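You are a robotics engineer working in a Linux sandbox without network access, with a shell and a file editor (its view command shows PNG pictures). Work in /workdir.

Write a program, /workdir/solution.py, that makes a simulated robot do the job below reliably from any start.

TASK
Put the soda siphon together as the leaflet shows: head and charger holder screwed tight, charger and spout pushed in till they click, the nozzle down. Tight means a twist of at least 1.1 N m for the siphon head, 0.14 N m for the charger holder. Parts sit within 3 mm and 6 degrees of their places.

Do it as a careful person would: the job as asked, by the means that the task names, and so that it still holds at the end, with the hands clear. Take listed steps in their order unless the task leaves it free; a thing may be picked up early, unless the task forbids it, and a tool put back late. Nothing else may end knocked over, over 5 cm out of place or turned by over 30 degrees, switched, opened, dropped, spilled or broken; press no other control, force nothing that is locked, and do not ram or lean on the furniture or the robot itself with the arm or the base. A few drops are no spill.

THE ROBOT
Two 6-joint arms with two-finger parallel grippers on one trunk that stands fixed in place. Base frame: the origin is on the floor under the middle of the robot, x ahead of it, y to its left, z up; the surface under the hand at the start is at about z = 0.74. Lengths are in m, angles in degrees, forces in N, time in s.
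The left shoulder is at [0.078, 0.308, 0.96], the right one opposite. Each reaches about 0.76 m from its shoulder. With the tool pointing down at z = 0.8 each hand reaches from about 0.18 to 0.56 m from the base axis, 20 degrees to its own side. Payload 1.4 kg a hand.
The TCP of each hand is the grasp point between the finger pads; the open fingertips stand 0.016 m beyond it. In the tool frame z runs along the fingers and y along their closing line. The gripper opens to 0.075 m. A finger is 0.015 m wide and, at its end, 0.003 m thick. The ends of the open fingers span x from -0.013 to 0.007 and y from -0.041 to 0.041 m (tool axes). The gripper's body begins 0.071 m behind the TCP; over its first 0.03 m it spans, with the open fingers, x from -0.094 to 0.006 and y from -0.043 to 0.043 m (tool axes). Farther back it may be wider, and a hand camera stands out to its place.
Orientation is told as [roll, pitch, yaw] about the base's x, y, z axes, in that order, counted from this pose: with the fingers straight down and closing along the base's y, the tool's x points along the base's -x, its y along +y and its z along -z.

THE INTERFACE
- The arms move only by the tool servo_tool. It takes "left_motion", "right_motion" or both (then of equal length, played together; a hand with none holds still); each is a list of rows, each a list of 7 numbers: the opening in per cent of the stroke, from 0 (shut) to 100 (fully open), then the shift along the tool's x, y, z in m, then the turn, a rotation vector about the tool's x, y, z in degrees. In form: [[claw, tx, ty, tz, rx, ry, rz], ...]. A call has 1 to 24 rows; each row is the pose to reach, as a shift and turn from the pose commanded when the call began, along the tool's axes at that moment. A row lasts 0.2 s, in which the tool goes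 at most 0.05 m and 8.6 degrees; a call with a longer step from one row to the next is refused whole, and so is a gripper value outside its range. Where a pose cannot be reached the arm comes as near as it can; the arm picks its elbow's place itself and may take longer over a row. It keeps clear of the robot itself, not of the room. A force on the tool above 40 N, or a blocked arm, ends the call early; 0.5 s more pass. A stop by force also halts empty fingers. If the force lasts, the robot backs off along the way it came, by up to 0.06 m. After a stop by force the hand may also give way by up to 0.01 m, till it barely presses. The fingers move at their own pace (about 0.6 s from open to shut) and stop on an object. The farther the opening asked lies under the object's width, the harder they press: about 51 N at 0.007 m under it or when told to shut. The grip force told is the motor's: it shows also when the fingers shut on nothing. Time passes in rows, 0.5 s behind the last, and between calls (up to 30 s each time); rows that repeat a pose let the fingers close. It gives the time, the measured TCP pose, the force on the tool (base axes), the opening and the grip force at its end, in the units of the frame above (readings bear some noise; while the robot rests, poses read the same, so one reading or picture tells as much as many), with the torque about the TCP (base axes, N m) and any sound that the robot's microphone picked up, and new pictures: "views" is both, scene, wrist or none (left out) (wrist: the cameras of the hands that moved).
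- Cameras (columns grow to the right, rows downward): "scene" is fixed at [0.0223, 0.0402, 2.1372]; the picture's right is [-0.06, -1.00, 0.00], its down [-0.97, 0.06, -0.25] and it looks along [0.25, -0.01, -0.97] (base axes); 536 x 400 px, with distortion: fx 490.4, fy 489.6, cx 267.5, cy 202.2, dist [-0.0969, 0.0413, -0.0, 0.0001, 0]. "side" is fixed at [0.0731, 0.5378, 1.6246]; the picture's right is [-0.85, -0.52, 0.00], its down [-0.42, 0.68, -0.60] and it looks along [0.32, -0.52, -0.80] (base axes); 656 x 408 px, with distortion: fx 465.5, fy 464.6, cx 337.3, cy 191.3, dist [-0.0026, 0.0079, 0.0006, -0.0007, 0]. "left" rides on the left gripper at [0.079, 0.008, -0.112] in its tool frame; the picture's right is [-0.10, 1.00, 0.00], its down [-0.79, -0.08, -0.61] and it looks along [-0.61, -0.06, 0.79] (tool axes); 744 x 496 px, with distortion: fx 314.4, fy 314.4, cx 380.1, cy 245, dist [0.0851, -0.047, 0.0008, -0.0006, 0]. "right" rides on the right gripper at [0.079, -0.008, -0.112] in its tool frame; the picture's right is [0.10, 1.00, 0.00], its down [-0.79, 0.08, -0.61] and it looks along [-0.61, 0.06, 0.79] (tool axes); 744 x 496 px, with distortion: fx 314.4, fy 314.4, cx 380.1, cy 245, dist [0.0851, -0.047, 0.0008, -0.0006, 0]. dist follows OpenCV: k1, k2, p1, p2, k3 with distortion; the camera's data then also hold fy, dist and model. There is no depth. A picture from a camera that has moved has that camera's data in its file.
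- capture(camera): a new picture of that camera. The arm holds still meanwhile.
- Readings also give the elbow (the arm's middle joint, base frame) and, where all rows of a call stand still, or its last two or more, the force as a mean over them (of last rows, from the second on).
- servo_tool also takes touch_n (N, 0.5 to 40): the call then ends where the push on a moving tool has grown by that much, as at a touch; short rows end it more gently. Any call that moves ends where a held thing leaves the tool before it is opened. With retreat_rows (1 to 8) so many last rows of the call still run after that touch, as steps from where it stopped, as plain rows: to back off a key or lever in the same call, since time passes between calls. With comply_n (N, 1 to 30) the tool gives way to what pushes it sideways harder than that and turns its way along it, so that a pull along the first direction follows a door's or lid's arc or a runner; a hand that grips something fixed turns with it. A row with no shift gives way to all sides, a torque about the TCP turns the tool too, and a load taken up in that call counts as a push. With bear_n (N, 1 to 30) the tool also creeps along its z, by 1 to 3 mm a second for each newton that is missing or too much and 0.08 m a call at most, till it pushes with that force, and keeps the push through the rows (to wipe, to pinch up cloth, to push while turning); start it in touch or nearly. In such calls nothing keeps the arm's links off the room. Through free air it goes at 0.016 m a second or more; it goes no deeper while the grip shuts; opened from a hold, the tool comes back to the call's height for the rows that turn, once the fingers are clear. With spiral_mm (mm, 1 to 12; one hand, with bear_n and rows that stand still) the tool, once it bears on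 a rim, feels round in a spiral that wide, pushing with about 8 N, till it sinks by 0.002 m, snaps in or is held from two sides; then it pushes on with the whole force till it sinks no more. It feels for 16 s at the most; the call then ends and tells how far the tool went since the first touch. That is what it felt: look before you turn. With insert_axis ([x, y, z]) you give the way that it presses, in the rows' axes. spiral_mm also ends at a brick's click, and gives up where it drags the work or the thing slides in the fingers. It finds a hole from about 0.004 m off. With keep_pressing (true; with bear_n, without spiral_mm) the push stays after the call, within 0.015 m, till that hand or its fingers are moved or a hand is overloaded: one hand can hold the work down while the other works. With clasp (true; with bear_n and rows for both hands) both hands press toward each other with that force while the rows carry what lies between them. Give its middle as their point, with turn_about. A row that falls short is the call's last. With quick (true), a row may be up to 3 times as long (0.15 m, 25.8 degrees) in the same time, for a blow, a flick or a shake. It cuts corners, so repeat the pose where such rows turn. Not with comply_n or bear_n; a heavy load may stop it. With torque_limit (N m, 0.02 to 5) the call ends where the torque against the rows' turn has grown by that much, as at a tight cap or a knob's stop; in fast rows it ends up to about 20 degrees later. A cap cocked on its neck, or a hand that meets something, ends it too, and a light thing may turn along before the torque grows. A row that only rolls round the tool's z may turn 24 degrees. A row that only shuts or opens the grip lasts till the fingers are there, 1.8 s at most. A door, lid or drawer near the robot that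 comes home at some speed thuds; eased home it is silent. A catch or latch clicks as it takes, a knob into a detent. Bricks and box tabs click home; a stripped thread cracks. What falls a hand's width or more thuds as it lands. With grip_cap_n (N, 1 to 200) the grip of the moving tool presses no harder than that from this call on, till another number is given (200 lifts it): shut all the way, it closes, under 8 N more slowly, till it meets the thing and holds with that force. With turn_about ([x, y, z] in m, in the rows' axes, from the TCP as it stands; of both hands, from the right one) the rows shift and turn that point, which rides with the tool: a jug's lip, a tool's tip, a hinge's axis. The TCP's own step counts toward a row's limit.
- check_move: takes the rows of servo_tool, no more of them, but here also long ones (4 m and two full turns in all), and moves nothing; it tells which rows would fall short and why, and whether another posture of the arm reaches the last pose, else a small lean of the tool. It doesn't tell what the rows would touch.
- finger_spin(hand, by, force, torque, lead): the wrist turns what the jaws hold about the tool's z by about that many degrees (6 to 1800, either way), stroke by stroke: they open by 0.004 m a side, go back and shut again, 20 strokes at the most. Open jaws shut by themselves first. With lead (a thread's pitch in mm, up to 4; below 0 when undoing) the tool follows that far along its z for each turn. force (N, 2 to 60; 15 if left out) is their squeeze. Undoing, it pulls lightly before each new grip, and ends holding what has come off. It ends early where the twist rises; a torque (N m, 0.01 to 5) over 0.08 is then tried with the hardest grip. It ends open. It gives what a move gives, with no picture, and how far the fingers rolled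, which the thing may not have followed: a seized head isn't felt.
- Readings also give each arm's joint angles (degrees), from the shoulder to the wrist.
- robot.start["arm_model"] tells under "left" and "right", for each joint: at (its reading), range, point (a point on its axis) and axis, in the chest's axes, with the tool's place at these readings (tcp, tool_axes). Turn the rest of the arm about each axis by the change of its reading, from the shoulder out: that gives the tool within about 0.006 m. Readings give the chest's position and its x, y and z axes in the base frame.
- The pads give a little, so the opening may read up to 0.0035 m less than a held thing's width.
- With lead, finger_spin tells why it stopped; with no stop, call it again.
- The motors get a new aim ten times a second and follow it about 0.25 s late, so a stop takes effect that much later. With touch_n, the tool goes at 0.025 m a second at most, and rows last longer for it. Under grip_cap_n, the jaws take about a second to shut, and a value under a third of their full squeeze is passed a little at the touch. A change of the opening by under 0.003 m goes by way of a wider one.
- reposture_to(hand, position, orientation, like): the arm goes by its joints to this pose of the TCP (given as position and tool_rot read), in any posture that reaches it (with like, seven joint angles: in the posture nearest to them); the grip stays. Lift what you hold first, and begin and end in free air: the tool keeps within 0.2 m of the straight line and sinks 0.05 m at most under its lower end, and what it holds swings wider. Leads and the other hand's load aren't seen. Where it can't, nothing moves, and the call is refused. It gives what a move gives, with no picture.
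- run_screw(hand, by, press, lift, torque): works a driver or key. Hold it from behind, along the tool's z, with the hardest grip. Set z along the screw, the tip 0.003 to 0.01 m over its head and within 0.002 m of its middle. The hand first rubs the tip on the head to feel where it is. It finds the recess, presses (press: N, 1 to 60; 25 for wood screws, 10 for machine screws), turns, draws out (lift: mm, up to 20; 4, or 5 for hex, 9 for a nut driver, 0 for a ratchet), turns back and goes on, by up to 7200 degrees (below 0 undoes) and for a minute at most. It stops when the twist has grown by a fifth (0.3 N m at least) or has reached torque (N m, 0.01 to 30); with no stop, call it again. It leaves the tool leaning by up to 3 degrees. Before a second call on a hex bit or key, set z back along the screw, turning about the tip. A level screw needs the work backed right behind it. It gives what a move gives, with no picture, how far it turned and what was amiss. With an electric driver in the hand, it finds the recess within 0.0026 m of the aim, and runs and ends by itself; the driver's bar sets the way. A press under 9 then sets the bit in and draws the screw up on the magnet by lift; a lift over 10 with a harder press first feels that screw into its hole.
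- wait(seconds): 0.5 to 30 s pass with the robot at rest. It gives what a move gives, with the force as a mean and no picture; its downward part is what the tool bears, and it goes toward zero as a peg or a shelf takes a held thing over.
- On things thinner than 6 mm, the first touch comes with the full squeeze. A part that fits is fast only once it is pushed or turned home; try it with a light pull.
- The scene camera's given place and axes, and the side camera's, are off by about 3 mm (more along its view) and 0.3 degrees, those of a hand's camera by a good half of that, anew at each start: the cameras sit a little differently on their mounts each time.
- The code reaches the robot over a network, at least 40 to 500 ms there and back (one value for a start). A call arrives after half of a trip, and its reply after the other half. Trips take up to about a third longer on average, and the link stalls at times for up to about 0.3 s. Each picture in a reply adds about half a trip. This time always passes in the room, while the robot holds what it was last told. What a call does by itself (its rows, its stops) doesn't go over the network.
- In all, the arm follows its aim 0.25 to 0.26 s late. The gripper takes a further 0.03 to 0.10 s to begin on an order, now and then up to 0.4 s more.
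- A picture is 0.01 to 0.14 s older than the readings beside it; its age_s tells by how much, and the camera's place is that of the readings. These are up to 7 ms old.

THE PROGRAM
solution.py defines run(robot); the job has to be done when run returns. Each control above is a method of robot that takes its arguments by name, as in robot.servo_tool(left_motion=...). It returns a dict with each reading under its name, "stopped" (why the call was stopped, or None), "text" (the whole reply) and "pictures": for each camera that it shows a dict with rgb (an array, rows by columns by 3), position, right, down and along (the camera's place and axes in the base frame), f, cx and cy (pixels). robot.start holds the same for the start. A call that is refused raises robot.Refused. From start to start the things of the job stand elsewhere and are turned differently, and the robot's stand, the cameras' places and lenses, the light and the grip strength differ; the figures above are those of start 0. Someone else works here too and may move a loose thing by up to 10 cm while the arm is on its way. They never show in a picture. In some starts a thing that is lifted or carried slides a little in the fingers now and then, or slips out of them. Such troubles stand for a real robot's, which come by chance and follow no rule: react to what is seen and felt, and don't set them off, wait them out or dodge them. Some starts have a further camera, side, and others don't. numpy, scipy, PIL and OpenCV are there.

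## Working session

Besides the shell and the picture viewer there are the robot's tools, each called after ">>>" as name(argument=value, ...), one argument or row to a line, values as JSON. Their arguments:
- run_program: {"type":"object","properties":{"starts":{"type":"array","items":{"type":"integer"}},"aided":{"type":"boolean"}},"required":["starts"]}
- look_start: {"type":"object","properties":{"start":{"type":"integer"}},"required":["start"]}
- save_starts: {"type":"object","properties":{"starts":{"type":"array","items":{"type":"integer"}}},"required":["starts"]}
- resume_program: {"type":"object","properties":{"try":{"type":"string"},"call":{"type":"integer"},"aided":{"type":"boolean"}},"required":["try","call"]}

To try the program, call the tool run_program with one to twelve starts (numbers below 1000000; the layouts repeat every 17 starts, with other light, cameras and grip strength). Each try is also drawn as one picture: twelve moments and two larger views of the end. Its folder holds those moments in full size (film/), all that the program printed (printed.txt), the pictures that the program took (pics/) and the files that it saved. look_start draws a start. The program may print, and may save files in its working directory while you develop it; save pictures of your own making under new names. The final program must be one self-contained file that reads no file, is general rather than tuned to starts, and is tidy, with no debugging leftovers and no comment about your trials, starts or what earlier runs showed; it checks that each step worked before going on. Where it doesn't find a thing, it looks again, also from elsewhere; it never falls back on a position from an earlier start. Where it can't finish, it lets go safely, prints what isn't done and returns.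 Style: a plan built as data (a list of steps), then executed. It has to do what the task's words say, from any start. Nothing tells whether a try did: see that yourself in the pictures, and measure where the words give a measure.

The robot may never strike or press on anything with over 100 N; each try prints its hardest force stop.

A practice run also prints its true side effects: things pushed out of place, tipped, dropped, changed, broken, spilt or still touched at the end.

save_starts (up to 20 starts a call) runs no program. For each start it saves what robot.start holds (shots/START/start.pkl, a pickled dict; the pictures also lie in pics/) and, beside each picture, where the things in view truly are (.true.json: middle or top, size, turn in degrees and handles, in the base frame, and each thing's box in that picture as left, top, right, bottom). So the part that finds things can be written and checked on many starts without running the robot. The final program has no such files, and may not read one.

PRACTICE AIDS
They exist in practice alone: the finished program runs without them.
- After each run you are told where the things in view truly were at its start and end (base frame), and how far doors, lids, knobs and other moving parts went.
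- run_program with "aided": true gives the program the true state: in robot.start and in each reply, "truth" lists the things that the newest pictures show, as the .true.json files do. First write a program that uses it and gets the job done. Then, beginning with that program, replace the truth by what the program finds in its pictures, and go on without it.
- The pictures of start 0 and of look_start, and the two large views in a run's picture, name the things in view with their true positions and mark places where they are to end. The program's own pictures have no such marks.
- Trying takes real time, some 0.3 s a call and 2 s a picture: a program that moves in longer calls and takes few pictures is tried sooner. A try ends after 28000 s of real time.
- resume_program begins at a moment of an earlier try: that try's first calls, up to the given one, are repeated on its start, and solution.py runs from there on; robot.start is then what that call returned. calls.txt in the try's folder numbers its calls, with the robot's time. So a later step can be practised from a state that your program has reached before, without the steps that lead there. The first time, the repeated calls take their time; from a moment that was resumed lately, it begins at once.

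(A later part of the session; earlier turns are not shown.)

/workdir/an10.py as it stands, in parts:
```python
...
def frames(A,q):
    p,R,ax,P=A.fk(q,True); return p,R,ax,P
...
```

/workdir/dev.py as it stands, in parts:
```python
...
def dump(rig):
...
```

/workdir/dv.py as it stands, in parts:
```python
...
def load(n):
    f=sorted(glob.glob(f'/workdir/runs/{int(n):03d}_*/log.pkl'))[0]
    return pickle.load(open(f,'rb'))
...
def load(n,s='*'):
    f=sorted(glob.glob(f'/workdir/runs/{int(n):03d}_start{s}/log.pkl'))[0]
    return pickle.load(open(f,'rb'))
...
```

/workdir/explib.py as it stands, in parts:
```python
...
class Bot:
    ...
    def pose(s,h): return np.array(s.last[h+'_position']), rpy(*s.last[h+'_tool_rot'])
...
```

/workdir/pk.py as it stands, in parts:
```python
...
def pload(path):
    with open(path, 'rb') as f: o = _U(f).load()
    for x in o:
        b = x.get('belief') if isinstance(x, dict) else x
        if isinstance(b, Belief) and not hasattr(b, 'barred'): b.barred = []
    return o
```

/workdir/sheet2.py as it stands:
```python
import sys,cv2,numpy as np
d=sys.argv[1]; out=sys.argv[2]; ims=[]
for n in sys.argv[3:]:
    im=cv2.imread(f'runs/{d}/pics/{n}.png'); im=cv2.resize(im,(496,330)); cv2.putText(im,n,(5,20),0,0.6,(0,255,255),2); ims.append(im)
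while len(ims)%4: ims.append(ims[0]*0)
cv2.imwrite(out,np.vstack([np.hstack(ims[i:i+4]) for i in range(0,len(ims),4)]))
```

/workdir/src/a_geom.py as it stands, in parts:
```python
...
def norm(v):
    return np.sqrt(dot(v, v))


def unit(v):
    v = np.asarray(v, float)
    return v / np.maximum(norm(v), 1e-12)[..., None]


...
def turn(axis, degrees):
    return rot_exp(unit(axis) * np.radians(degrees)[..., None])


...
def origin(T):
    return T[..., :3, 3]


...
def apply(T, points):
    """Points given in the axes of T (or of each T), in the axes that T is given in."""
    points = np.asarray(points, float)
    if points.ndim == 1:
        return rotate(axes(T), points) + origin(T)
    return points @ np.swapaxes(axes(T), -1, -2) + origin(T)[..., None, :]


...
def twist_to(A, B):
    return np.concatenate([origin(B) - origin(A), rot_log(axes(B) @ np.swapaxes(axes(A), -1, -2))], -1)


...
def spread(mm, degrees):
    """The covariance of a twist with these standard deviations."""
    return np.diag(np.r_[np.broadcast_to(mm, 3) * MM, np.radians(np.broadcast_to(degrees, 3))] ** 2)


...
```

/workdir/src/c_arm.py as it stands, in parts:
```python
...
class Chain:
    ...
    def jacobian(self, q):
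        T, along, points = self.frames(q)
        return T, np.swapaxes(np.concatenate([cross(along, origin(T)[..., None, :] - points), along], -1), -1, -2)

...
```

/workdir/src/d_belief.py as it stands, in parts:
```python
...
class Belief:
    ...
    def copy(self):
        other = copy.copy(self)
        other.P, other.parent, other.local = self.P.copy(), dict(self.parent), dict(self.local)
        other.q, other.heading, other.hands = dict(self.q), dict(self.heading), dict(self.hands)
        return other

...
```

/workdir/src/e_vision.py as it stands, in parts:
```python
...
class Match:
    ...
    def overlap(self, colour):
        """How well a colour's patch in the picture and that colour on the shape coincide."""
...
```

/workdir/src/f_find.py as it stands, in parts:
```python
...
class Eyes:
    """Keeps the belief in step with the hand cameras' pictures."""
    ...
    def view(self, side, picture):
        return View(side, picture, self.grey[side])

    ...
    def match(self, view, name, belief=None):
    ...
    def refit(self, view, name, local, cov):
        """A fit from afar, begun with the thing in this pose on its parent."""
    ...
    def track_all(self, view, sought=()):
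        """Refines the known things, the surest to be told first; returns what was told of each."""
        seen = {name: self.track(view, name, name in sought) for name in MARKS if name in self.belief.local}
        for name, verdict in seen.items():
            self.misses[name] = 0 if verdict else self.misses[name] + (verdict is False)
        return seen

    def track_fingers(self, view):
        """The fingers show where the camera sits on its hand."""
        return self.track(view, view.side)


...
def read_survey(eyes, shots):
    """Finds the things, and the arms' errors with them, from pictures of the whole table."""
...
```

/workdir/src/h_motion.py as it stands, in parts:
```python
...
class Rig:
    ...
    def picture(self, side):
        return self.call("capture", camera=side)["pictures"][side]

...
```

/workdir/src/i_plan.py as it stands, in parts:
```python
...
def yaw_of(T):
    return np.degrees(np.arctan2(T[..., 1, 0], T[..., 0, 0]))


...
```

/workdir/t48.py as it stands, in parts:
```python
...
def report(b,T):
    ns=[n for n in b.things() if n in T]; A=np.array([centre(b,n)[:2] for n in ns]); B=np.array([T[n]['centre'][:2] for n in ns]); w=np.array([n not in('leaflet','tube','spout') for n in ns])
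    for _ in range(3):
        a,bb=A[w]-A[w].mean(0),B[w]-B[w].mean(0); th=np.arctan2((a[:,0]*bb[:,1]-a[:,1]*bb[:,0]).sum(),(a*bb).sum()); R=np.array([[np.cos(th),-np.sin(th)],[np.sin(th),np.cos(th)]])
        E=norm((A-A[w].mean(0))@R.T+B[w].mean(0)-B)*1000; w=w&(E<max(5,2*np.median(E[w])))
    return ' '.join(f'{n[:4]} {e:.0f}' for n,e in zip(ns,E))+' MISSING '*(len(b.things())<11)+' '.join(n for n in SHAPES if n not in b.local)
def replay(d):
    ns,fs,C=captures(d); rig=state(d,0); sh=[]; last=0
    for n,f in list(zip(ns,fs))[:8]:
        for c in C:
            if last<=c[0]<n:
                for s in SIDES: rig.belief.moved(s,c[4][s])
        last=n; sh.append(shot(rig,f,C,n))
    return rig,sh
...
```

```bash
cd /workdir && cp bak/solution_final1.py solution.py; for d in runs/040_*; do echo $d; sed -n '/== step 9 /,/== step 10 /p' $d/log.txt | grep -E "LOOK|TAKE|TROUBLE|spout in hand" | sed -E 's/ (bott|gask|foot|tube|slee|hold|char)[+?!][0-9.]+\/[0-9]+//g; s/to seat.*ERR/ERR/' | cut -c1-150 | head -70; done
```

```text
runs/040_start100
 #371 LOOK l bottle=True left+0.55/1 bloc+0.44/1 head+0.43/2 spou+0.35/0
 #373 LOOK l bottle=True left+0.50/1 head+0.42/1
 #377 LOOK l  left+0.32/0 head+0.38/1
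   TAKE spout right cost 0.7 grip (-17, 0, 0) tilt 10 up -0.2
 #379 LOOK r spout=True righ+0.72/1 bloc+0.81/1 spou+0.57/0
 #381 LOOK r spout=True righ+0.61/1 bloc+0.81/1 spou+0.47/1
 #385 LOOK r spout=True righ+0.58/1 bloc+0.81/2 spou+0.62/1
     spout in hand [-17.6  -0.1  14. ] ax [ -9.8   1.9 -56.4] ERR [-1.7 -0.5 -0.2] tilt 2/90
 #387 LOOK r spout=True righ+0.51/1 bloc+0.70/1 spou+0.45/1
     spout in hand [-17.6   0.1  14.5] ax [-10.8   2.8 -56.2] ERR [-0.2  0.1 -0.1] tilt 2/88
 #389 LOOK l spout=True,bottle=True left+0.48/0 head+0.38/1 spou+0.24/1
     spout in hand [-17.3   0.1  14. ] ax [-11.1   2.7 -56.2] ERR [0.4 0.4 0.4] tilt 1/90
 #390 LOOK r bottle=True righ+0.51/1 bloc+0.71/1 spou+0.50/2
     spout in hand [-17.4   0.2  14.1] ax [-11.2   2.  -56.2] ERR [0.4 0.6 0.4] tilt 1/90
 #395 LOOK l spout=None,bottle=True left+0.50/0 head+0.38/1
     spout in hand [-17.4   0.2  14.1] ax [-11.2   2.  -56.2] ERR [-0.   0.4  0.3] tilt 1/90
 #396 LOOK r bottle=True,spout=True righ+0.50/1 bloc+0.70/1 head+0.45/1 spou+0.66/1
     spout in hand [-17.4   0.1  14.4] ax [-11.6   0.9 -56.1] ERR [-0.2  0.8  0.3] tilt 2/90
runs/040_start219
 #358 LOOK l bottle=True left+0.53/1 bloc+0.39/1 head+0.37/1 spou?0.21/0
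 #360 LOOK l bottle=True left+0.50/1 head+0.42/2
 #365 LOOK l  left+0.41/1 head+0.38/1
   TAKE spout right cost 0.7 grip (-17, 0, 0) tilt 10 up -0.2
 #367 LOOK r spout=True righ+0.70/1 bloc+0.77/1 spou+0.53/1
 #369 LOOK r spout=True righ+0.60/1 bloc+0.78/1 spou+0.46/1
 #373 LOOK r spout=True righ+0.57/1 bloc+0.75/2 spou+0.57/1
     spout in hand [-15.7   0.1  14.9] ax [-10.1   2.4 -56.4] ERR [-1.1 -0.9 -0. ] tilt 3/89
 #375 LOOK r spout=True righ+0.45/1 bloc+0.74/1 spou+0.39/1
     spout in hand [-15.9   0.2  14.5] ax [ -9.7   1.6 -56.4] ERR [-0.5  1.   0.1] tilt 1/90
 #377 LOOK l spout=True,bottle=True left+0.44/1 head+0.37/1 spou+0.23/1
     spout in hand [-15.6   0.1  14. ] ax [-10.2   1.5 -56.4] ERR [0.6 0.1 0.3] tilt 1/89
 #378 LOOK r bottle=True righ+0.42/1 bloc+0.74/1 spou+0.46/1
     spout in hand [-15.4   0.2  14.1] ax [-10.6   1.2 -56.3] ERR [-0.3  0.3  0.3] tilt 2/89
 #386 LOOK l spout=None,bottle=True left+0.50/1 head+0.38/1
     spout in hand [-15.4   0.2  14.1] ax [-10.7   1.2 -56.3] ERR [-0.   0.4  0.8] tilt 1/89
 #387 LOOK r bottle=True,spout=True righ+0.48/1 bloc+0.73/1 head+0.41/0 spou+0.57/1
     spout in hand [-15.4   0.2  14.8] ax [-11.6   0.9 -56.1] ERR [-0.1  0.5  0.6] tilt 2/89
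runs/040_start236
 #367 LOOK l bottle=True left+0.62/1 head+0.43/1
 #369 LOOK l bottle=True left+0.55/1 head+0.43/1
 #372 LOOK l  left+0.46/1 head+0.42/0
   TAKE spout right cost 0.7 grip (-17, 0, 0) tilt 10 up -0.2
 #374 LOOK r spout=True righ+0.69/1 bloc+0.76/1 spou+0.49/1
 #376 LOOK r spout=True righ+0.62/1 bloc+0.77/1 spou+0.42/1
 #380 LOOK r spout=True righ+0.49/1 bloc+0.77/3 spou+0.56/1
     spout in hand [-15.7   0.   14.6] ax [-10.    2.  -56.4] ERR [-1.3  0.1 -1.2] tilt 3/91
 #382 LOOK r spout=True righ+0.43/1 bloc+0.69/1 spou+0.38/1
     spout in hand [-16.    0.1  14.3] ax [ -9.2   2.9 -56.5] ERR [-0.7  1.6 -0.2] tilt 1/90
 #384 LOOK l spout=True,bottle=None left+0.58/1 head+0.36/1 spou+0.40/1
     spout in hand [-15.9   0.   14. ] ax [ -9.5   2.9 -56.4] ERR [-0.5  0.9  0.3] tilt 0/89
 #385 LOOK r bottle=True righ+0.48/2 bloc+0.70/1 head+0.45/1 spou+0.50/1
     spout in hand [-15.7   0.1  14.1] ax [ -9.7   3.1 -56.4] ERR [-0.4  0.9  0.2] tilt 1/89
 #388 LOOK l spout=None,bottle=None left+0.60/1 head+0.40/1
     spout in hand [-15.7   0.1  14. ] ax [ -9.7   3.1 -56.4] ERR [0.6 0.6 0.4] tilt 0/89
 #389 LOOK r bottle=True,spout=True righ+0.49/1 bloc+0.70/1 head+0.43/0 spou+0.57/1
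     spout in hand [-15.6   0.5  14.9] ax [-11.1   3.6 -56.1] ERR [0.3 0.3 0. ] tilt 2/89
```

```bash
cd /workdir && ls runs/039_start100/pics | grep png | sed -n '1,30p' | tr '\n' ' '; python3 sheet2.py 039_start100 s100c.png $(ls runs/039_start100/pics | grep png | grep -v ^000 | sed -n '5,16p' | sed 's/.png//') 417_left 421_right 423_right 435_right; head -30 runs/040_start100/log.txt | grep -v "go miss" | cut -c1-150 | tail -8; grep -E "== step" runs/040_start100/log.txt
```

```text
000_left.png 000_right.png 000_scene.png 000_side.png 005_left.png 007_left.png 010_left.png 012_left.png 016_right.png 018_right.png 021_right.png 023_right.png 028_left.png 030_left.png 033_left.png 037_left.png 039_right.png 045_left.png 047_left.png 050_left.png 053_right.png 058_left.png 062_right.png 066_right.png 070_left.png 072_left.png 078_left.png 082_left.png 089_left.png 092_left.png  #24 LOOK l tube=True left+0.50/1 tube+0.81/3 head+0.54/3
 #25 49s servo l n4 p[407.7 -70.8 765.9] F[-1.4  0.9  2.4] T[0.02, 0.02, 0.02] w50.2/0   head pan, tilt: [0.2, 66.0]
   trim True in 0 miss [-0.6 -0.1  0.4] 0.3deg
 #26 51s servo l n2 p[407.3 -70.1 763.4] F[-5.1  4.6  1.8] T[0.04, 0.01, 0.06] w26.9/58   head pan, tilt: [0.2, 66.0]
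 #27 53s servo l n6 p[402.6 -64.5 794.1] F[ 0.1 -0.5 -3.4] T[-0.01, -0.06, 0.03] w26.9/58   head pan, tilt: [0.2, 66.0]
 #28 LOOK l tube=True left+0.42/1 tube+0.78/0 head+0.59/3
     tube in hand [151.   -0.8  -3.9] ax [-57.1   0.3   4.9] to seat [ 68.9 -72.6 132.5] 87.8deg sd [1.3 1.4 5.9] ERR [-0.3 -1.5 -0.2] tilt 88/88
 #29 57s servo l n16 p[464.7 298.9 873.5] F[6.8 0.  0.8] T[-0.07, 0.05, -0.05] w26.8/57   head pan, tilt: [0.2, 66.0]
== step 0 survey [] after call 0 real 0s cpu 0
== step 1 place_foot [] after call 20 real 34s cpu 12
== step 2 fit ['bottle'] after call 59 real 83s cpu 14
== step 3 fit ['sleeve'] after call 90 real 121s cpu 18
== step 4 fit ['tube'] after call 125 real 165s cpu 20
== step 5 fit ['gasket'] after call 159 real 214s cpu 22
== step 6 fit ['head'] after call 205 real 277s cpu 26
== step 7 screw ['head'] after call 240 real 330s cpu 30
== step 8 swivel [] after call 350 real 738s cpu 50
== step 9 fit ['spout'] after call 368 real 774s cpu 53
== step 10 fit ['charger'] after call 402 real 844s cpu 55
== step 11 fit ['holder'] after call 432 real 915s cpu 57
== step 12 screw ['holder'] after call 476 real 1013s cpu 62
== step 13 inspect ['bottle', 'spout', 'holder'] after call 572 real 1372s cpu 66
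== step 14 stand_clear [] after call 584 real 1385s cpu 67
```

View /workdir/s100c.png

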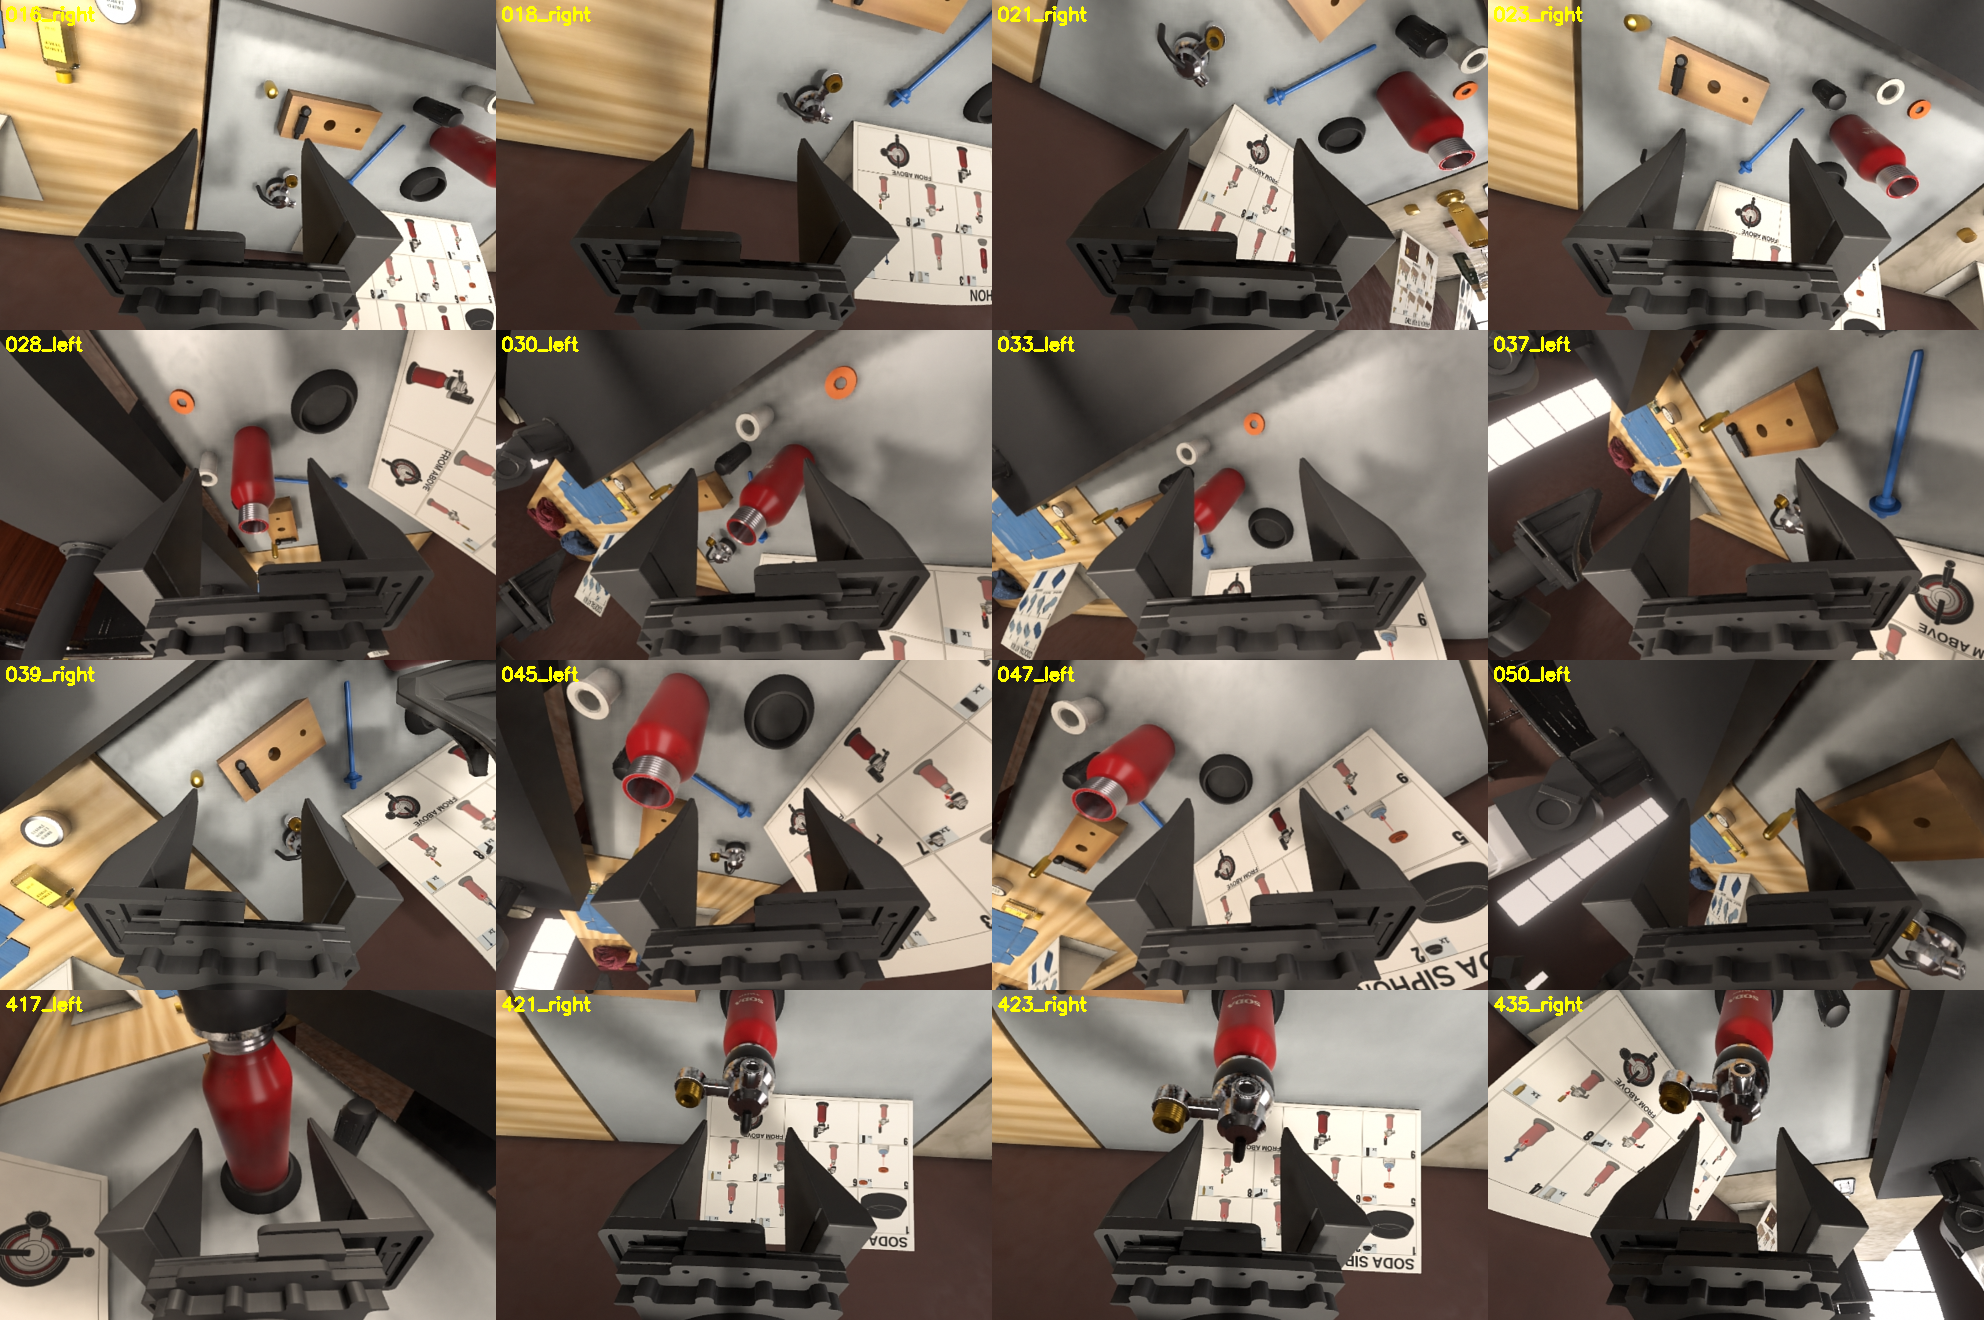

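```bash
cd /workdir && grep -l read_survey t*.py | tail -3; cat $(grep -l "captures(" t*.py | xargs ls -t | head -1); for d in 039_start100 040_start100; do ls runs/$d/pics | grep png | sed -n 5,16p | tr '\n' ' '; echo; for n in 016_right 023_right; do python3 -c "
import json;p=json.load(open('runs/$d/pics/$n.json'));print(p['position'],p['along'])"; done; done; sed -n 1,60p src/h_motion.py
```

```text
t4.py
t48.py
# replay the candidates of a search: RUN STATE name first last
from lib import *
import sys
d,st,name,lo,hi=sys.argv[1:6]
rig=state(d,st); ns,fs,C=captures(d); b=rig.belief
for n,f in zip(ns,fs):
    if int(lo)<n<=int(hi):
        s=shot(rig,f,C,n); v=s.recall(rig.eyes); rig.eyes.track_all(v)
        tr=[t for c in C if c[0]<=n for t in c[3].get('truth') or [] if NAMES.get(t['name'])==name][-1]
        t=time.time(); ms=rig.eyes.candidates(v,name); print(n,s.side,'true',tr['centre'],tr['yaw'],tr['tilt'],f'{time.time()-t:.0f}s')
        for m in ms[:3]:
            T=b.pose(v.camera)@m.pose(); print(f'   {m.merit():.2f}+{m.bonus:.2f} share {m.outline.share:.2f}',apply(T,SHAPES[name].centre),'z',T[:3,2],'x',T[:3,0])
005_left.png 007_left.png 010_left.png 012_left.png 016_right.png 018_right.png 021_right.png 023_right.png 028_left.png 030_left.png 033_left.png 037_left.png 
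[0.1745, -0.3285, 1.0956] [0.5744, 0.0676, -0.8157]
[0.1885, -0.1517, 1.099] [0.5762, 0.1634, -0.8008]
005_left.png 007_left.png 010_left.png 012_left.png 016_right.png 018_right.png 021_right.png 023_right.png 028_left.png 030_left.png 035_left.png 039_left.png 
[0.1746, -0.3279, 1.0959] [0.5777, 0.0624, -0.8138]
[0.1878, -0.152, 1.0995] [0.576, 0.1661, -0.8004]


# ---------------------------------------------------------------- moving

STROKE = 0.075
STIFFNESS = np.array([80, 80, 80, 10, 10, 10])
FRICTION = np.radians([0.32, 1.1, 0.66, 0.76, 0.58, 0.6])


class Trouble(Exception):
    """A step did not go as planned."""


class Drive:
    """The command of an arm's joints. They stick: a moving joint trails its command by middle +- band."""

    def __init__(self, q):
        self.command, self.known = q, True
        self.trail = np.c_[np.zeros(6), FRICTION]
        self.P = np.tile(np.diag(np.radians([0.25, 0.1]) ** 2), (6, 1, 1))
        self.heading = np.zeros(6)

    def edge(self, heading):
        return self.trail[:, 0] + heading * self.trail[:, 1]

    def lead(self, q, change):
        """How far the command must run ahead for the joints to go on from q by this change."""
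        heading, lag = np.sign(change), self.command - q
        edge = self.edge(heading)
        taken_up = (heading == self.heading) & ((lag - edge) * heading > -0.5 * self.trail[:, 1])
        known = np.where(taken_up | ((lag - edge) * heading > 0), lag, edge - heading * np.radians(0.1))
        lead = edge + (known - edge) * np.exp(-np.abs(change) / np.radians(2))
        return np.where(np.abs(change) > np.radians(0.02), lead, lag)

    def learn(self, before, goal, q):
        """Takes in where the joints came to rest after a move in free air."""
        moved = np.minimum((q - before) * np.sign(goal - before), np.abs(goal - before)) > np.radians(0.15)
        lag = self.command - q
        self.heading = np.where(moved, np.sign(q - before), self.heading)
        if not self.known:
            self.command = q + np.where(moved, self.edge(self.heading), np.clip(lag, self.edge(-1), self.edge(1)))
            self.known = True
            self.P[:, 0, 0] += np.radians(0.25) ** 2
            return
        self.P += np.diag(np.radians([0.045, 0.008]) ** 2) * min(1 + effort(before, q), 30)
        H = np.c_[np.ones(6), self.heading] * moved[:, None]
        PH = rotate(self.P, H)
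        gain = PH / (dot(H, PH) + np.radians(0.17) ** 2)[:, None]
        self.trail += gain * np.clip(lag - self.edge(self.heading), -0.025, 0.025)[:, None]
        self.trail[:, 1] = np.clip(self.trail[:, 1], 0.65 * FRICTION, 1.35 * FRICTION)
        self.P -= gain[:, :, None] * PH[:, None, :]

    def lose(self, q):
        """The robot has changed the command by itself."""
        self.command, self.known, self.heading = q + self.trail[:, 0], False, np.zeros(6)


class Rig:
    """The robot with what is known of it, and its moves in true poses."""
```

```bash
cd /workdir && sed -n 60,237p src/h_motion.py; cat t48.py
```

```text
    def __init__(self, robot):
        self.robot = robot
        self.chains = {side: Chain(robot.start, side) for side in SIDES}
        self.belief, self.widths = Belief(self.chains), {}
        self.eyes = Eyes(self.belief, self.widths, {})
        self.claw = {side: 100.0 for side in SIDES}
        self.grips, self.missing, self.wound = {}, {}, collections.Counter()
        self.heard, self.spot, self.steady = "", None, None
        self.read(robot.start)
        self.drives = {side: Drive(self.belief.q[side]) for side in SIDES}

    def read(self, reply):
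        self.reply = reply
        for side in SIDES:
            self.belief.moved(side, self.chains[side].read(reply))
            self.widths[side] = reply[side + "_width"]

    def call(self, name, **arguments):
        try:
            reply = getattr(self.robot, name)(**arguments)
        except self.robot.Refused as refusal:
            raise Trouble(f"the robot refused a call ({refusal})") from None
        self.heard += str(reply.get("heard") or "")
        if "clock" in reply:
            self.read(reply)
        return reply

    def lose(self, name):
        """A thing has to be looked for, near where it last was. What it bears is expected to be on it still."""
        belief = self.belief
        borne = [other for other in belief.stack(name) if other != name and belief.root(name) == name]
        self.missing[name] = belief.pose(name), {other: (belief.local[other], belief.parent[other]) for other in borne}
        for other in (name, *borne):
            belief.forget(other)
            self.eyes.misses[other] = 0

    def feel_grips(self):
        """Fingers that have shut all the way have lost what they held."""
        for side in [side for side in self.grips if self.widths[side] < 2.5 * MM]:
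            name = self.belief.load(side)
            del self.grips[side]
            if name:
                self.lose(name)
            raise Trouble(f"the {name or 'siphon'} has slipped out of the fingers")

    def picture(self, side):
        return self.call("capture", camera=side)["pictures"][side]

    def commands(self, side, path, pace):
        """Joint commands, one to a row, that take the arm along a path of postures in spite of its sticking."""
        chain, drive = self.chains[side], copy.copy(self.drives[side])
        last, rows = self.belief.q[side], []
        for corner in path:
            change = corner - last
            dense = chain.frames(last + np.linspace(0, 1, 9)[:, None] * change)[0]
            steps = twist_to(dense[:-1], dense[1:])
            size = 8 * max(norm(steps[:, :3]).max() / 0.04, np.degrees(norm(steps[:, 3:]).max()) / 7)
            count = int(max(size, effort(last, corner) / 8) / pace) + 1
            part = last + np.arange(1, count + 1)[:, None] / count * change + drive.lead(last, change)
            first = twist_to(*chain.frames(np.array([drive.command, part[0]]))[0])
            if norm(first[:3]) > 0.047 or np.degrees(norm(first[3:])) > 8.1:
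                rows += list(np.linspace(drive.command, part[0], 4)[1:-1])
            rows += list(part)
            last, drive.command, drive.heading = corner, part[-1], np.sign(change)
        return np.array(rows)

    def rows(self, side, commands):
        now, *poses = self.chains[side].frames(np.vstack([self.drives[side].command, commands]))[0]
        steps = inverse(now) @ np.array(poses)
        return np.c_[np.full(len(steps), self.claw[side]), origin(steps), np.degrees(rot_log(axes(steps)))].tolist()

    def play(self, commands, **options):
        """Sends equally many commands to one arm or both; False if the call fell short."""
        for i in range(0, len(next(iter(commands.values()))), 24):
            motions = {side + "_motion": self.rows(side, rows[i:i + 24]) for side, rows in commands.items()}
            reply = self.call("servo_tool", **motions, **options)
            done = not reply["stopped"] and "out of reach" not in reply["text"]
            for side, rows in commands.items():
                self.drives[side].command = rows[i:i + 24][-1]
                for row in re.findall(side + r" hand out of reach\D*(\d+)", reply["text"]):
                    self.belief.barred.append((side, self.belief.q | {side: rows[min(i + int(row), len(rows) - 1)]}))
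                if not done:
                    self.drives[side].lose(self.belief.q[side])
            self.feel_grips()
            if not done:
                return False
        return True

    def follow(self, side, path, pace=0.8, free=True, rest=2, **options):
        """Runs along a path of postures. In free air the joints' lag is learnt from the readings."""
        path = np.vstack([self.belief.q[side], path])
        commands = self.commands(side, path[1:], pace)
        done = self.play({side: np.vstack([commands] + [commands[-1]] * rest)}, **options)
        if done and free and rest:
            self.drives[side].learn(*path[-2:], self.belief.q[side])
        return done

    def strain(self, side, force=(0, 0, 0), at=(0, 0, 0), torque=(0, 0, 0)):
        """What the command needs in addition for the hand to exert a force at a point of the room, and a torque."""
        q = self.belief.q[side]
        J = self.chains[side].jacobian(q + self.belief.joint_errors(side, q))[1]
        return np.r_[force, torque + np.cross(at - origin(self.belief.pose(side)), force)] @ J / STIFFNESS

    def ramp(self, goals, rest=2):
        """Changes the commands of one arm or both evenly."""
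        count = max(int(effort(self.drives[side].command, goal) / 2) + 1 for side, goal in goals.items())
        share = np.minimum(np.arange(1, count + rest + 1) / count, 1)[:, None]
        return self.play({side: self.drives[side].command * (1 - share) + goal * share for side, goal in goals.items()})

    def relax(self, *sides):
        """The arms cease to press."""
        self.ramp({side: self.belief.q[side] + self.drives[side].trail[:, 0] for side in sides})
        for side in sides:
            self.drives[side].heading = np.zeros(6)

    def miss(self, side, goal, point=(0, 0, 0)):
        """How far a point of the tool is from where it would be at the goal, and the tool's turn, in mm and degrees."""
        now = self.belief.pose(side)
        return (apply(now, point) - apply(goal, point)) / MM, np.degrees(norm(twist_to(now, goal)[3:]))

    def line(self, side, goal, step=0.03):
        """Postures on the straight way of the tool to a pose."""
        now = self.belief.pose(side)
        twist = twist_to(now, goal)
        count = int(max(norm(twist[:3]) / step, np.degrees(norm(twist[3:])) / 15)) + 1
        path, room = self.belief.posture(side, nudged(now, twist * np.arange(1, count + 1)[:, None] / count))
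        if room.min() < -1.5:
            raise Trouble(f"the {side} hand cannot reach its goal")
        return path

    def go(self, side, goal, pace=0.5, **options):
        """Straight to a pose."""
        return self.follow(side, self.line(side, goal), pace, **options)

    def trim(self, side, goal, mm, point=(0, 0, 0), loose=Z, tries=6):
        """Small moves until a point of the tool is within mm of its place, or within 2.5 mm along loose.
        Shoulder and elbow can only jump, so the wrist does the finest part. It ends where the hand meets something."""
        for _ in range(tries):
            if norm(np.array(self.reply[side + "_force"])) > 16:
                self.relax(side)
                break
            off, angle = self.miss(side, goal, point)
            across = np.eye(3) - np.outer(loose, loose)
            if abs(off @ loose) > 2.5 or angle > 1.5:
                self.go(side, goal, 0.15)
                continue
            if norm(across @ off) < mm:
                return True
            q = self.belief.q[side]
            T, J = self.chains[side].jacobian(q)
            reach = across @ (carry(rotate(axes(T), point)) @ J)[:3, 3:5]
            change = np.linalg.solve(reach.T @ reach + 0.03 ** 2 * np.eye(2), -reach.T @ off * MM)
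            if np.degrees(norm(change)) > 1.2:
                self.go(side, goal, 0.15)
                continue
            change[norm(reach.T) * np.abs(change) < 0.4 * mm * MM] = 0
            self.follow(side, q + np.r_[0, 0, 0, change, 0], 0.3)
        return False

    def travel(self, side, goal):
        """Through free air to a posture."""
        for _ in range(3):
            width = max(self.widths[side], self.claw[side] / 100 * STROKE)
            path = route(Room(self.belief, self.widths, side, width), self.belief.q[side], goal)
            if path is None:
                break
            for i, corner in enumerate(path, 1):
                if not self.follow(side, corner, rest=2 * (i == len(path))):
                    break
            else:
                return
        raise Trouble(f"the {side} arm finds no free way")

    def grip(self, side, width):
        """Sets the opening; 0 shuts the fingers on what is between them."""
        self.claw[side] = float(np.clip(width / STROKE * 100, 0, 100))
        return self.play({side: np.array([self.drives[side].command] * 2)})
# survey replay from a full run:  t48.py RUN [pictures of THING]
from lib import *
import sys,re
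def centre(b,n):
    T=b.pose(n); c={'head':(19.5e-3,12.8e-3,.034),'spout':(-.0155,0,-.0095),'leaflet':(.085,0,.13)}.get(n,SHAPES[n].centre); return apply(T,np.array(c))
def report(b,T):
    ns=[n for n in b.things() if n in T]; A=np.array([centre(b,n)[:2] for n in ns]); B=np.array([T[n]['centre'][:2] for n in ns]); w=np.array([n not in('leaflet','tube','spout') for n in ns])
    for _ in range(3):
        a,bb=A[w]-A[w].mean(0),B[w]-B[w].mean(0); th=np.arctan2((a[:,0]*bb[:,1]-a[:,1]*bb[:,0]).sum(),(a*bb).sum()); R=np.array([[np.cos(th),-np.sin(th)],[np.sin(th),np.cos(th)]])
        E=norm((A-A[w].mean(0))@R.T+B[w].mean(0)-B)*1000; w=w&(E<max(5,2*np.median(E[w])))
    return ' '.join(f'{n[:4]} {e:.0f}' for n,e in zip(ns,E))+' MISSING '*(len(b.things())<11)+' '.join(n for n in SHAPES if n not in b.local)
def replay(d):
    ns,fs,C=captures(d); rig=state(d,0); sh=[]; last=0
    for n,f in list(zip(ns,fs))[:8]:
        for c in C:
            if last<=c[0]<n:
                for s in SIDES: rig.belief.moved(s,c[4][s])
        last=n; sh.append(shot(rig,f,C,n))
    return rig,sh
if __name__=='__main__':
    if sys.argv[-1] in MARKS:
        d,name=sys.argv[1:]; rig,sh=replay(d); ims=[]
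        def note(self,view,m):
            if m.name==name: print(view.side,f'{m.support:.2f} z {norm(m.z):.1f} sh {m.outline.share:.2f}',origin(self.belief.pose(view.camera)@m.pose())*1000); ims.append((view,m.outline.uv.copy()))
        Eyes.note=note; ad=Eyes.adopt
        def adopt(self,m): print('adopt',m.name,m.view.side,f'{m.support:.2f} sh {m.outline.share:.2f}'); (m.name==name and ims.append((m.view,m.outline.uv.copy()))); ad(self,m)
        Eyes.adopt=adopt; read_survey(rig.eyes,sh); out=[]
        for view,uv in ims[:8]:
            im=np.clip(view.image*150,0,255).astype(np.uint8).copy()
            for u in uv: cv2.circle(im,tuple(np.round(u).astype(int).tolist()),0,(0,255,0),-1)
            out.append(crop(im,*uv.mean(0),200,200,1.5,False))
        sheet(out,4,'v.png')
    else:
        for d in sys.argv[1:]:
            rig,sh=replay(d); t=time.time(); read_survey(rig.eyes,sh); print(d,f'{time.time()-t:.0f}s',report(rig.belief,pload(f'runs/{d}/state1.pkl')[2]),flush=True)
```

```bash
cd /workdir && cat > t61.py <<'E'
from t48 import *
rig,sh=replay('040_start100')
fs=[f for f in sorted(glob.glob('runs/039_start100/pics/*.png')) if '/000' not in f][:8]
for s,f in zip(sh,fs): s.picture['rgb']=cv2.imread(f)[...,::-1].copy()
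ad=Eyes.adopt
def adopt(self,m): print('adopt',m.name,m.view.side,f'{m.support:.2f} sh {m.outline.share:.2f}',origin(self.belief.pose(m.view.camera)@m.pose()),yaw_of(self.belief.pose(m.view.camera)@m.pose()).round()); ad(self,m)
Eyes.adopt=adopt
read_survey(rig.eyes,sh); print(report(rig.belief,pload('runs/040_start100/state1.pkl')[2]))
E
python3 t61.py; nproc; ls -d runs/0[34]* | wc -l; ls runs/*/v*.pkl | wc -l; ls runs/*/v*.pkl | cut -d/ -f2 | sort -u | tr '\n' ' '
```

```text
adopt gasket left 0.80 sh 1.00 [0.209 0.176 0.736] -0.0
adopt foot left 0.70 sh 0.74 [0.388 0.101 0.743] -0.0
adopt bottle left 0.68 sh 0.94 [0.271 0.072 0.741] 0.0
adopt block left 0.72 sh 1.00 [ 0.277 -0.176  0.74 ] 90.0
adopt spout left 0.38 sh 0.71 [ 0.295 -0.223  0.787] 0.0
adopt spout left 0.45 sh 0.79 [ 0.298 -0.223  0.787] 0.0
adopt spout right 0.62 sh 0.84 [ 0.296 -0.223  0.787] -0.0
adopt spout right 0.70 sh 0.95 [ 0.296 -0.224  0.787] 0.0
adopt tube left 0.65 sh 0.56 [ 0.266 -0.017  0.744] -19.0
adopt tube left 0.69 sh 0.60 [ 0.267 -0.013  0.744] -20.0
adopt tube left 0.53 sh 0.78 [ 0.266 -0.017  0.744] -19.0
adopt tube left 0.61 sh 0.67 [ 0.268 -0.018  0.746] 59.0
adopt tube right 0.78 sh 0.69 [ 0.266 -0.019  0.744] -18.0
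adopt head left 0.69 sh 0.60 [ 0.449 -0.21   0.741] 170.0
adopt head left 0.60 sh 1.00 [ 0.449 -0.211  0.74 ] 170.0
adopt head left 0.56 sh 0.70 [ 0.451 -0.21   0.74 ] 170.0
adopt head right 0.57 sh 1.00 [ 0.45  -0.211  0.74 ] 170.0
adopt head right 0.59 sh 1.00 [ 0.449 -0.21   0.74 ] 170.0
adopt head right 0.62 sh 1.00 [ 0.449 -0.211  0.74 ] 169.0
adopt charger left 0.74 sh 0.67 [ 0.243 -0.284  0.74 ] 0.0
adopt charger right 0.46 sh 1.00 [ 0.242 -0.283  0.74 ] -0.0
adopt charger right 0.53 sh 1.00 [ 0.242 -0.283  0.74 ] 0.0
adopt holder left 0.84 sh 1.00 [ 0.226 -0.007  0.74 ] -0.0
adopt sleeve left 0.69 sh 1.00 [0.191 0.06  0.74 ] -0.0
adopt sleeve left 0.78 sh 1.00 [0.19 0.06 0.74] -0.0
foot 1 bott 0 slee 1 tube 0 gask 0 head 0 spou 1 char 1 hold 1 bloc 1
2
82
12262
008_start9 013_start1 013_start4 013_start9 014_start10 014_start6 014_start9 015_start10 015_start9 016_start9 017_start9 018_start9 019_start9 020_start9 021_start9 022_start9 023_start9 024_start1 024_start10 024_start9 027_start0 027_start13 027_start2 027_start5 028_start20 028_start21 028_start24 028_start28 029_start20 029_start21 029_start35 029_start44 030_start20 030_start40 030_start42 030_start44 031_start20 031_start36 031_start39 031_start43 031_start46 031_start48 031_start49 031_start50 032_start34 032_start47 032_start52 032_start55 032_start57 032_start58 032_start61 032_start66 033_start47 033_start49 033_start51 033_start53 033_start54 033_start56 033_start59 033_start60 033_start63 033_start64 033_start66 033_start67 035_start47 035_start60 036_start68 036_start69 036_start70 036_start71 036_start72 036_start73 036_start74 036_start79 037_start80 037_start81 037_start82 037_start83 037_start84 037_start85 037_start86 037_start87 037_start88 037_start89 037_start90 037_start96 038_start203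 038_start204 038_start205 038_start215 038_start91 038_start92 038_start93 038_start94 038_start95 038_start97 038_start98 038_start99 040_start100 040_start219 040_start236 
```

```bash
cd /workdir && cat > t61.py <<'E'
from t48 import *
rig,sh=replay('040_start100')
fs=[f for f in sorted(glob.glob('runs/039_start100/pics/*.png')) if '/000' not in f]
cam=lambda p:pose(p['position'],np.array([p['right'],p['down'],p['along']]).T)
def solve(s,f):
    p=json.load(open(f[:-4]+'.json')); p['rgb']=cv2.imread(f)[...,::-1].copy()
    ch=rig.chains[s.side]; q=s.q[s.side]; goal=cam(p)@np.linalg.inv(cam(s.picture))@ch.frames(q)[0]
    for _ in range(60):
        T,J=ch.jacobian(q); d=np.linalg.solve(J.T@J+1e-6*np.eye(6),J.T@twist_to(T,goal)); q=q+d*min(1,0.2/(norm(d)+1e-9))
    r=copy.copy(s); r.q=dict(s.q); r.q[s.side]=q; r.picture=p; print(np.degrees(q-s.q[s.side]).round(2)); return r
sh=[solve(s,f) for s,f in zip(sh,fs)]
ad=Eyes.adopt
def adopt(self,m): print('adopt',m.name,m.view.side,f'{m.support:.2f} sh {m.outline.share:.2f}',origin(self.belief.pose(m.view.camera)@m.pose()),yaw_of(self.belief.pose(m.view.camera)@m.pose()).round()); ad(self,m)
Eyes.adopt=adopt
read_survey(rig.eyes,sh); print(report(rig.belief,pload('runs/040_start100/state1.pkl')[2]))
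E
python3 t61.py
```

```text
[ 0.12  0.04  0.01 -0.03  0.22  0.04]
[-0.08  0.1  -0.1   0.09 -0.26  0.  ]
[-0.02  0.09 -0.21 -0.1   0.28  0.25]
[-0.07  0.15 -0.09  0.2  -0.43 -0.45]
[-0.1   0.09  0.09  0.06 -0.22 -0.29]
[-0.07 -0.19  0.09  0.02  0.12  0.39]
[-0.09  0.07 -0.1   0.06 -0.28  0.13]
[-0.08  0.17 -0.06 -0.04  0.06  0.08]
adopt bottle left 0.62 sh 1.00 [0.28  0.085 0.737] -0.0
adopt gasket left 0.80 sh 1.00 [0.189 0.166 0.74 ] 0.0
adopt foot left 0.69 sh 0.72 [0.376 0.1   0.739] 1.0
adopt block left 0.53 sh 0.85 [ 0.28  -0.149  0.739] 90.0
adopt tube left 0.63 sh 0.57 [ 0.266 -0.018  0.744] -19.0
adopt tube left 0.69 sh 0.61 [ 0.267 -0.017  0.744] -20.0
adopt tube left 0.53 sh 0.79 [ 0.266 -0.018  0.744] -19.0
adopt tube left 0.63 sh 0.65 [ 0.267 -0.018  0.746] 58.0
adopt tube right 0.80 sh 0.67 [ 0.266 -0.019  0.744] -18.0
adopt head left 0.68 sh 0.60 [ 0.448 -0.211  0.74 ] 170.0
adopt head left 0.59 sh 1.00 [ 0.45  -0.212  0.74 ] 170.0
adopt head left 0.56 sh 0.70 [ 0.449 -0.213  0.74 ] 170.0
adopt head right 0.57 sh 1.00 [ 0.45  -0.212  0.74 ] 170.0
adopt head right 0.59 sh 1.00 [ 0.449 -0.212  0.74 ] 169.0
adopt head right 0.63 sh 1.00 [ 0.448 -0.213  0.74 ] 169.0
adopt charger left 0.74 sh 0.70 [ 0.24  -0.285  0.74 ] 0.0
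adopt holder left 0.80 sh 1.00 [ 0.226 -0.008  0.741] -0.0
adopt sleeve left 0.69 sh 1.00 [0.191 0.059 0.74 ] -0.0
adopt sleeve left 0.77 sh 1.00 [0.191 0.059 0.74 ] -0.0
foot 1 bott 0 slee 1 tube 0 gask 1 head 1 char 1 hold 1 bloc 17 MISSING spout
```

```bash
cd /workdir && cat > t62.py <<'E'
from lib import *
import sys,re
out=[]
for d in sys.argv[2:]:
    for l in open(d+'/log.txt'):
        m=re.match(r' #(\d+) LOOK . \S*spout=',l)
        if not m: continue
        n=int(m[1]); b,w,grey,side,pic,jpg=pload(f'{d}/v{n:03d}.pkl'); pic['rgb']=cv2.imdecode(jpg,1)
        e=Eyes(b,w,grey); v=e.view(side,pic); e.track_fingers(v); r=e.track_all(v,['spout'])['spout']
        res=[]
        for roll in (0,60,120,180,240,300):
            f=e.refit(v,'spout',b.local['spout']@pose(R=turn(X,roll)),spread(0.7,(15,1,1)))
            res.append((f.support,f.overlap('black') if f.support else 0,f.outline.share,np.degrees(norm(twist_to(b.pose(v.camera)@f.pose(),b.pose('spout'))[3:]))))
        T=b.pose('spout'); los=unit(apply(T,(-.036,0,0))-origin(b.pose(v.camera)))
        out.append((d,n,side,b.parent['spout'],r,T[2,3],T[2,2],los@T[:3,2],np.array(res)))
pickle.dump(out,open(sys.argv[1],'wb'))
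E
sed -n '/def loosen/,/^$/p;/def put/,/^$/p' src/d_belief.py; (python3 t62.py r1.pkl runs/037_* runs/036_* runs/033_* & python3 t62.py r2.pkl runs/038_* runs/040_* runs/032_* runs/035_*; wait) 2>&1 | tail; python3 - <<'E'
import pickle,numpy as np,collections
R=pickle.load(open('/workdir/r1.pkl','rb'))+pickle.load(open('/workdir/r2.pkl','rb'))
G=collections.defaultdict(list)
for d,n,side,par,r,z,up,los,res in R:
    if not r: continue
    k=('own' if par==side else 'other' if par in('left','right') else par or ('hole' if z>.77 and up>.9 else 'lying'))+(' end-on' if abs(los)>.8 else ' profile')
    far=res[:,3]>35
    if not far.any(): continue
    G[k].append([res[0,0]-res[far,0].max(),res[0,1]-res[far,1].max(),res[0,:2].sum()-res[far,:2].sum(1).max(),res[0,0]-res[3,0],res[0,1]-res[3,1]])
for k,v in sorted(G.items()):
    print(k,len(v)); print(np.percentile(v,[0,5,50,95],axis=0).T.round(2).tolist())
E
```

```text
    def put(self, name, local, cov, parent=None):
        self.forget(name)
        self.parent[name], self.local[name] = parent, local
        self.P[self.slot[name], self.slot[name]] = cov

    def loosen(self, name, cov, point=(0, 0, 0)):
        """The thing may have moved about this point of it; cov is given in its parent's axes."""
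        M = np.eye(6) if self.local[name].ndim == 1 else carry(-rotate(axes(self.local[name]), point))
        self.P[self.slot[name], self.slot[name]] += M @ cov @ M.T

head end-on 6
[[-0.01, -0.01, 0.03, 0.07], [0.03, 0.03, 0.05, 0.06], [0.05, 0.05, 0.09, 0.13], [-0.01, -0.01, 0.03, 0.07], [0.05, 0.05, 0.06, 0.06]]
head profile 13
[[-0.06, -0.04, 0.02, 0.13], [-0.05, -0.03, 0.02, 0.04], [-0.11, -0.03, 0.13, 0.19], [-0.03, -0.02, 0.04, 0.13], [-0.02, 0.02, 0.1, 0.12]]
hole end-on 164
[[-0.01, -0.01, 0.01, 0.04], [-0.13, -0.1, -0.05, 0.02], [-0.1, -0.02, 0.03, 0.08], [-0.01, -0.01, 0.01, 0.04], [-0.05, 0.0, 0.04, 0.09]]
lying end-on 10
[[-0.0, -0.0, 0.03, 0.12], [-0.17, -0.15, -0.02, 0.03], [-0.07, -0.06, 0.06, 0.15], [-0.0, -0.0, 0.03, 0.12], [-0.1, -0.09, 0.04, 0.11]]
lying profile 101
[[-0.12, -0.03, 0.09, 0.18], [-0.11, -0.08, 0.03, 0.1], [-0.19, -0.05, 0.13, 0.26], [-0.04, 0.04, 0.11, 0.22], [-0.11, -0.04, 0.06, 0.22]]
other profile 71
[[-0.17, -0.02, 0.08, 0.19], [-0.1, -0.06, -0.04, 0.01], [-0.17, -0.03, 0.06, 0.17], [-0.03, 0.0, 0.1, 0.24], [-0.1, -0.05, -0.04, 0.06]]
own end-on 160
[[-0.1, -0.08, -0.02, 0.14], [-0.11, -0.06, 0.0, 0.05], [-0.11, -0.09, 0.02, 0.23], [-0.1, -0.08, -0.02, 0.14], [-0.07, -0.02, 0.04, 0.11]]
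own profile 100
[[-0.27, -0.1, 0.03, 0.24], [-0.15, -0.07, 0.03, 0.15], [-0.35, -0.14, 0.1, 0.36], [-0.09, -0.06, 0.04, 0.34], [-0.15, -0.04, 0.07, 0.31]]
```

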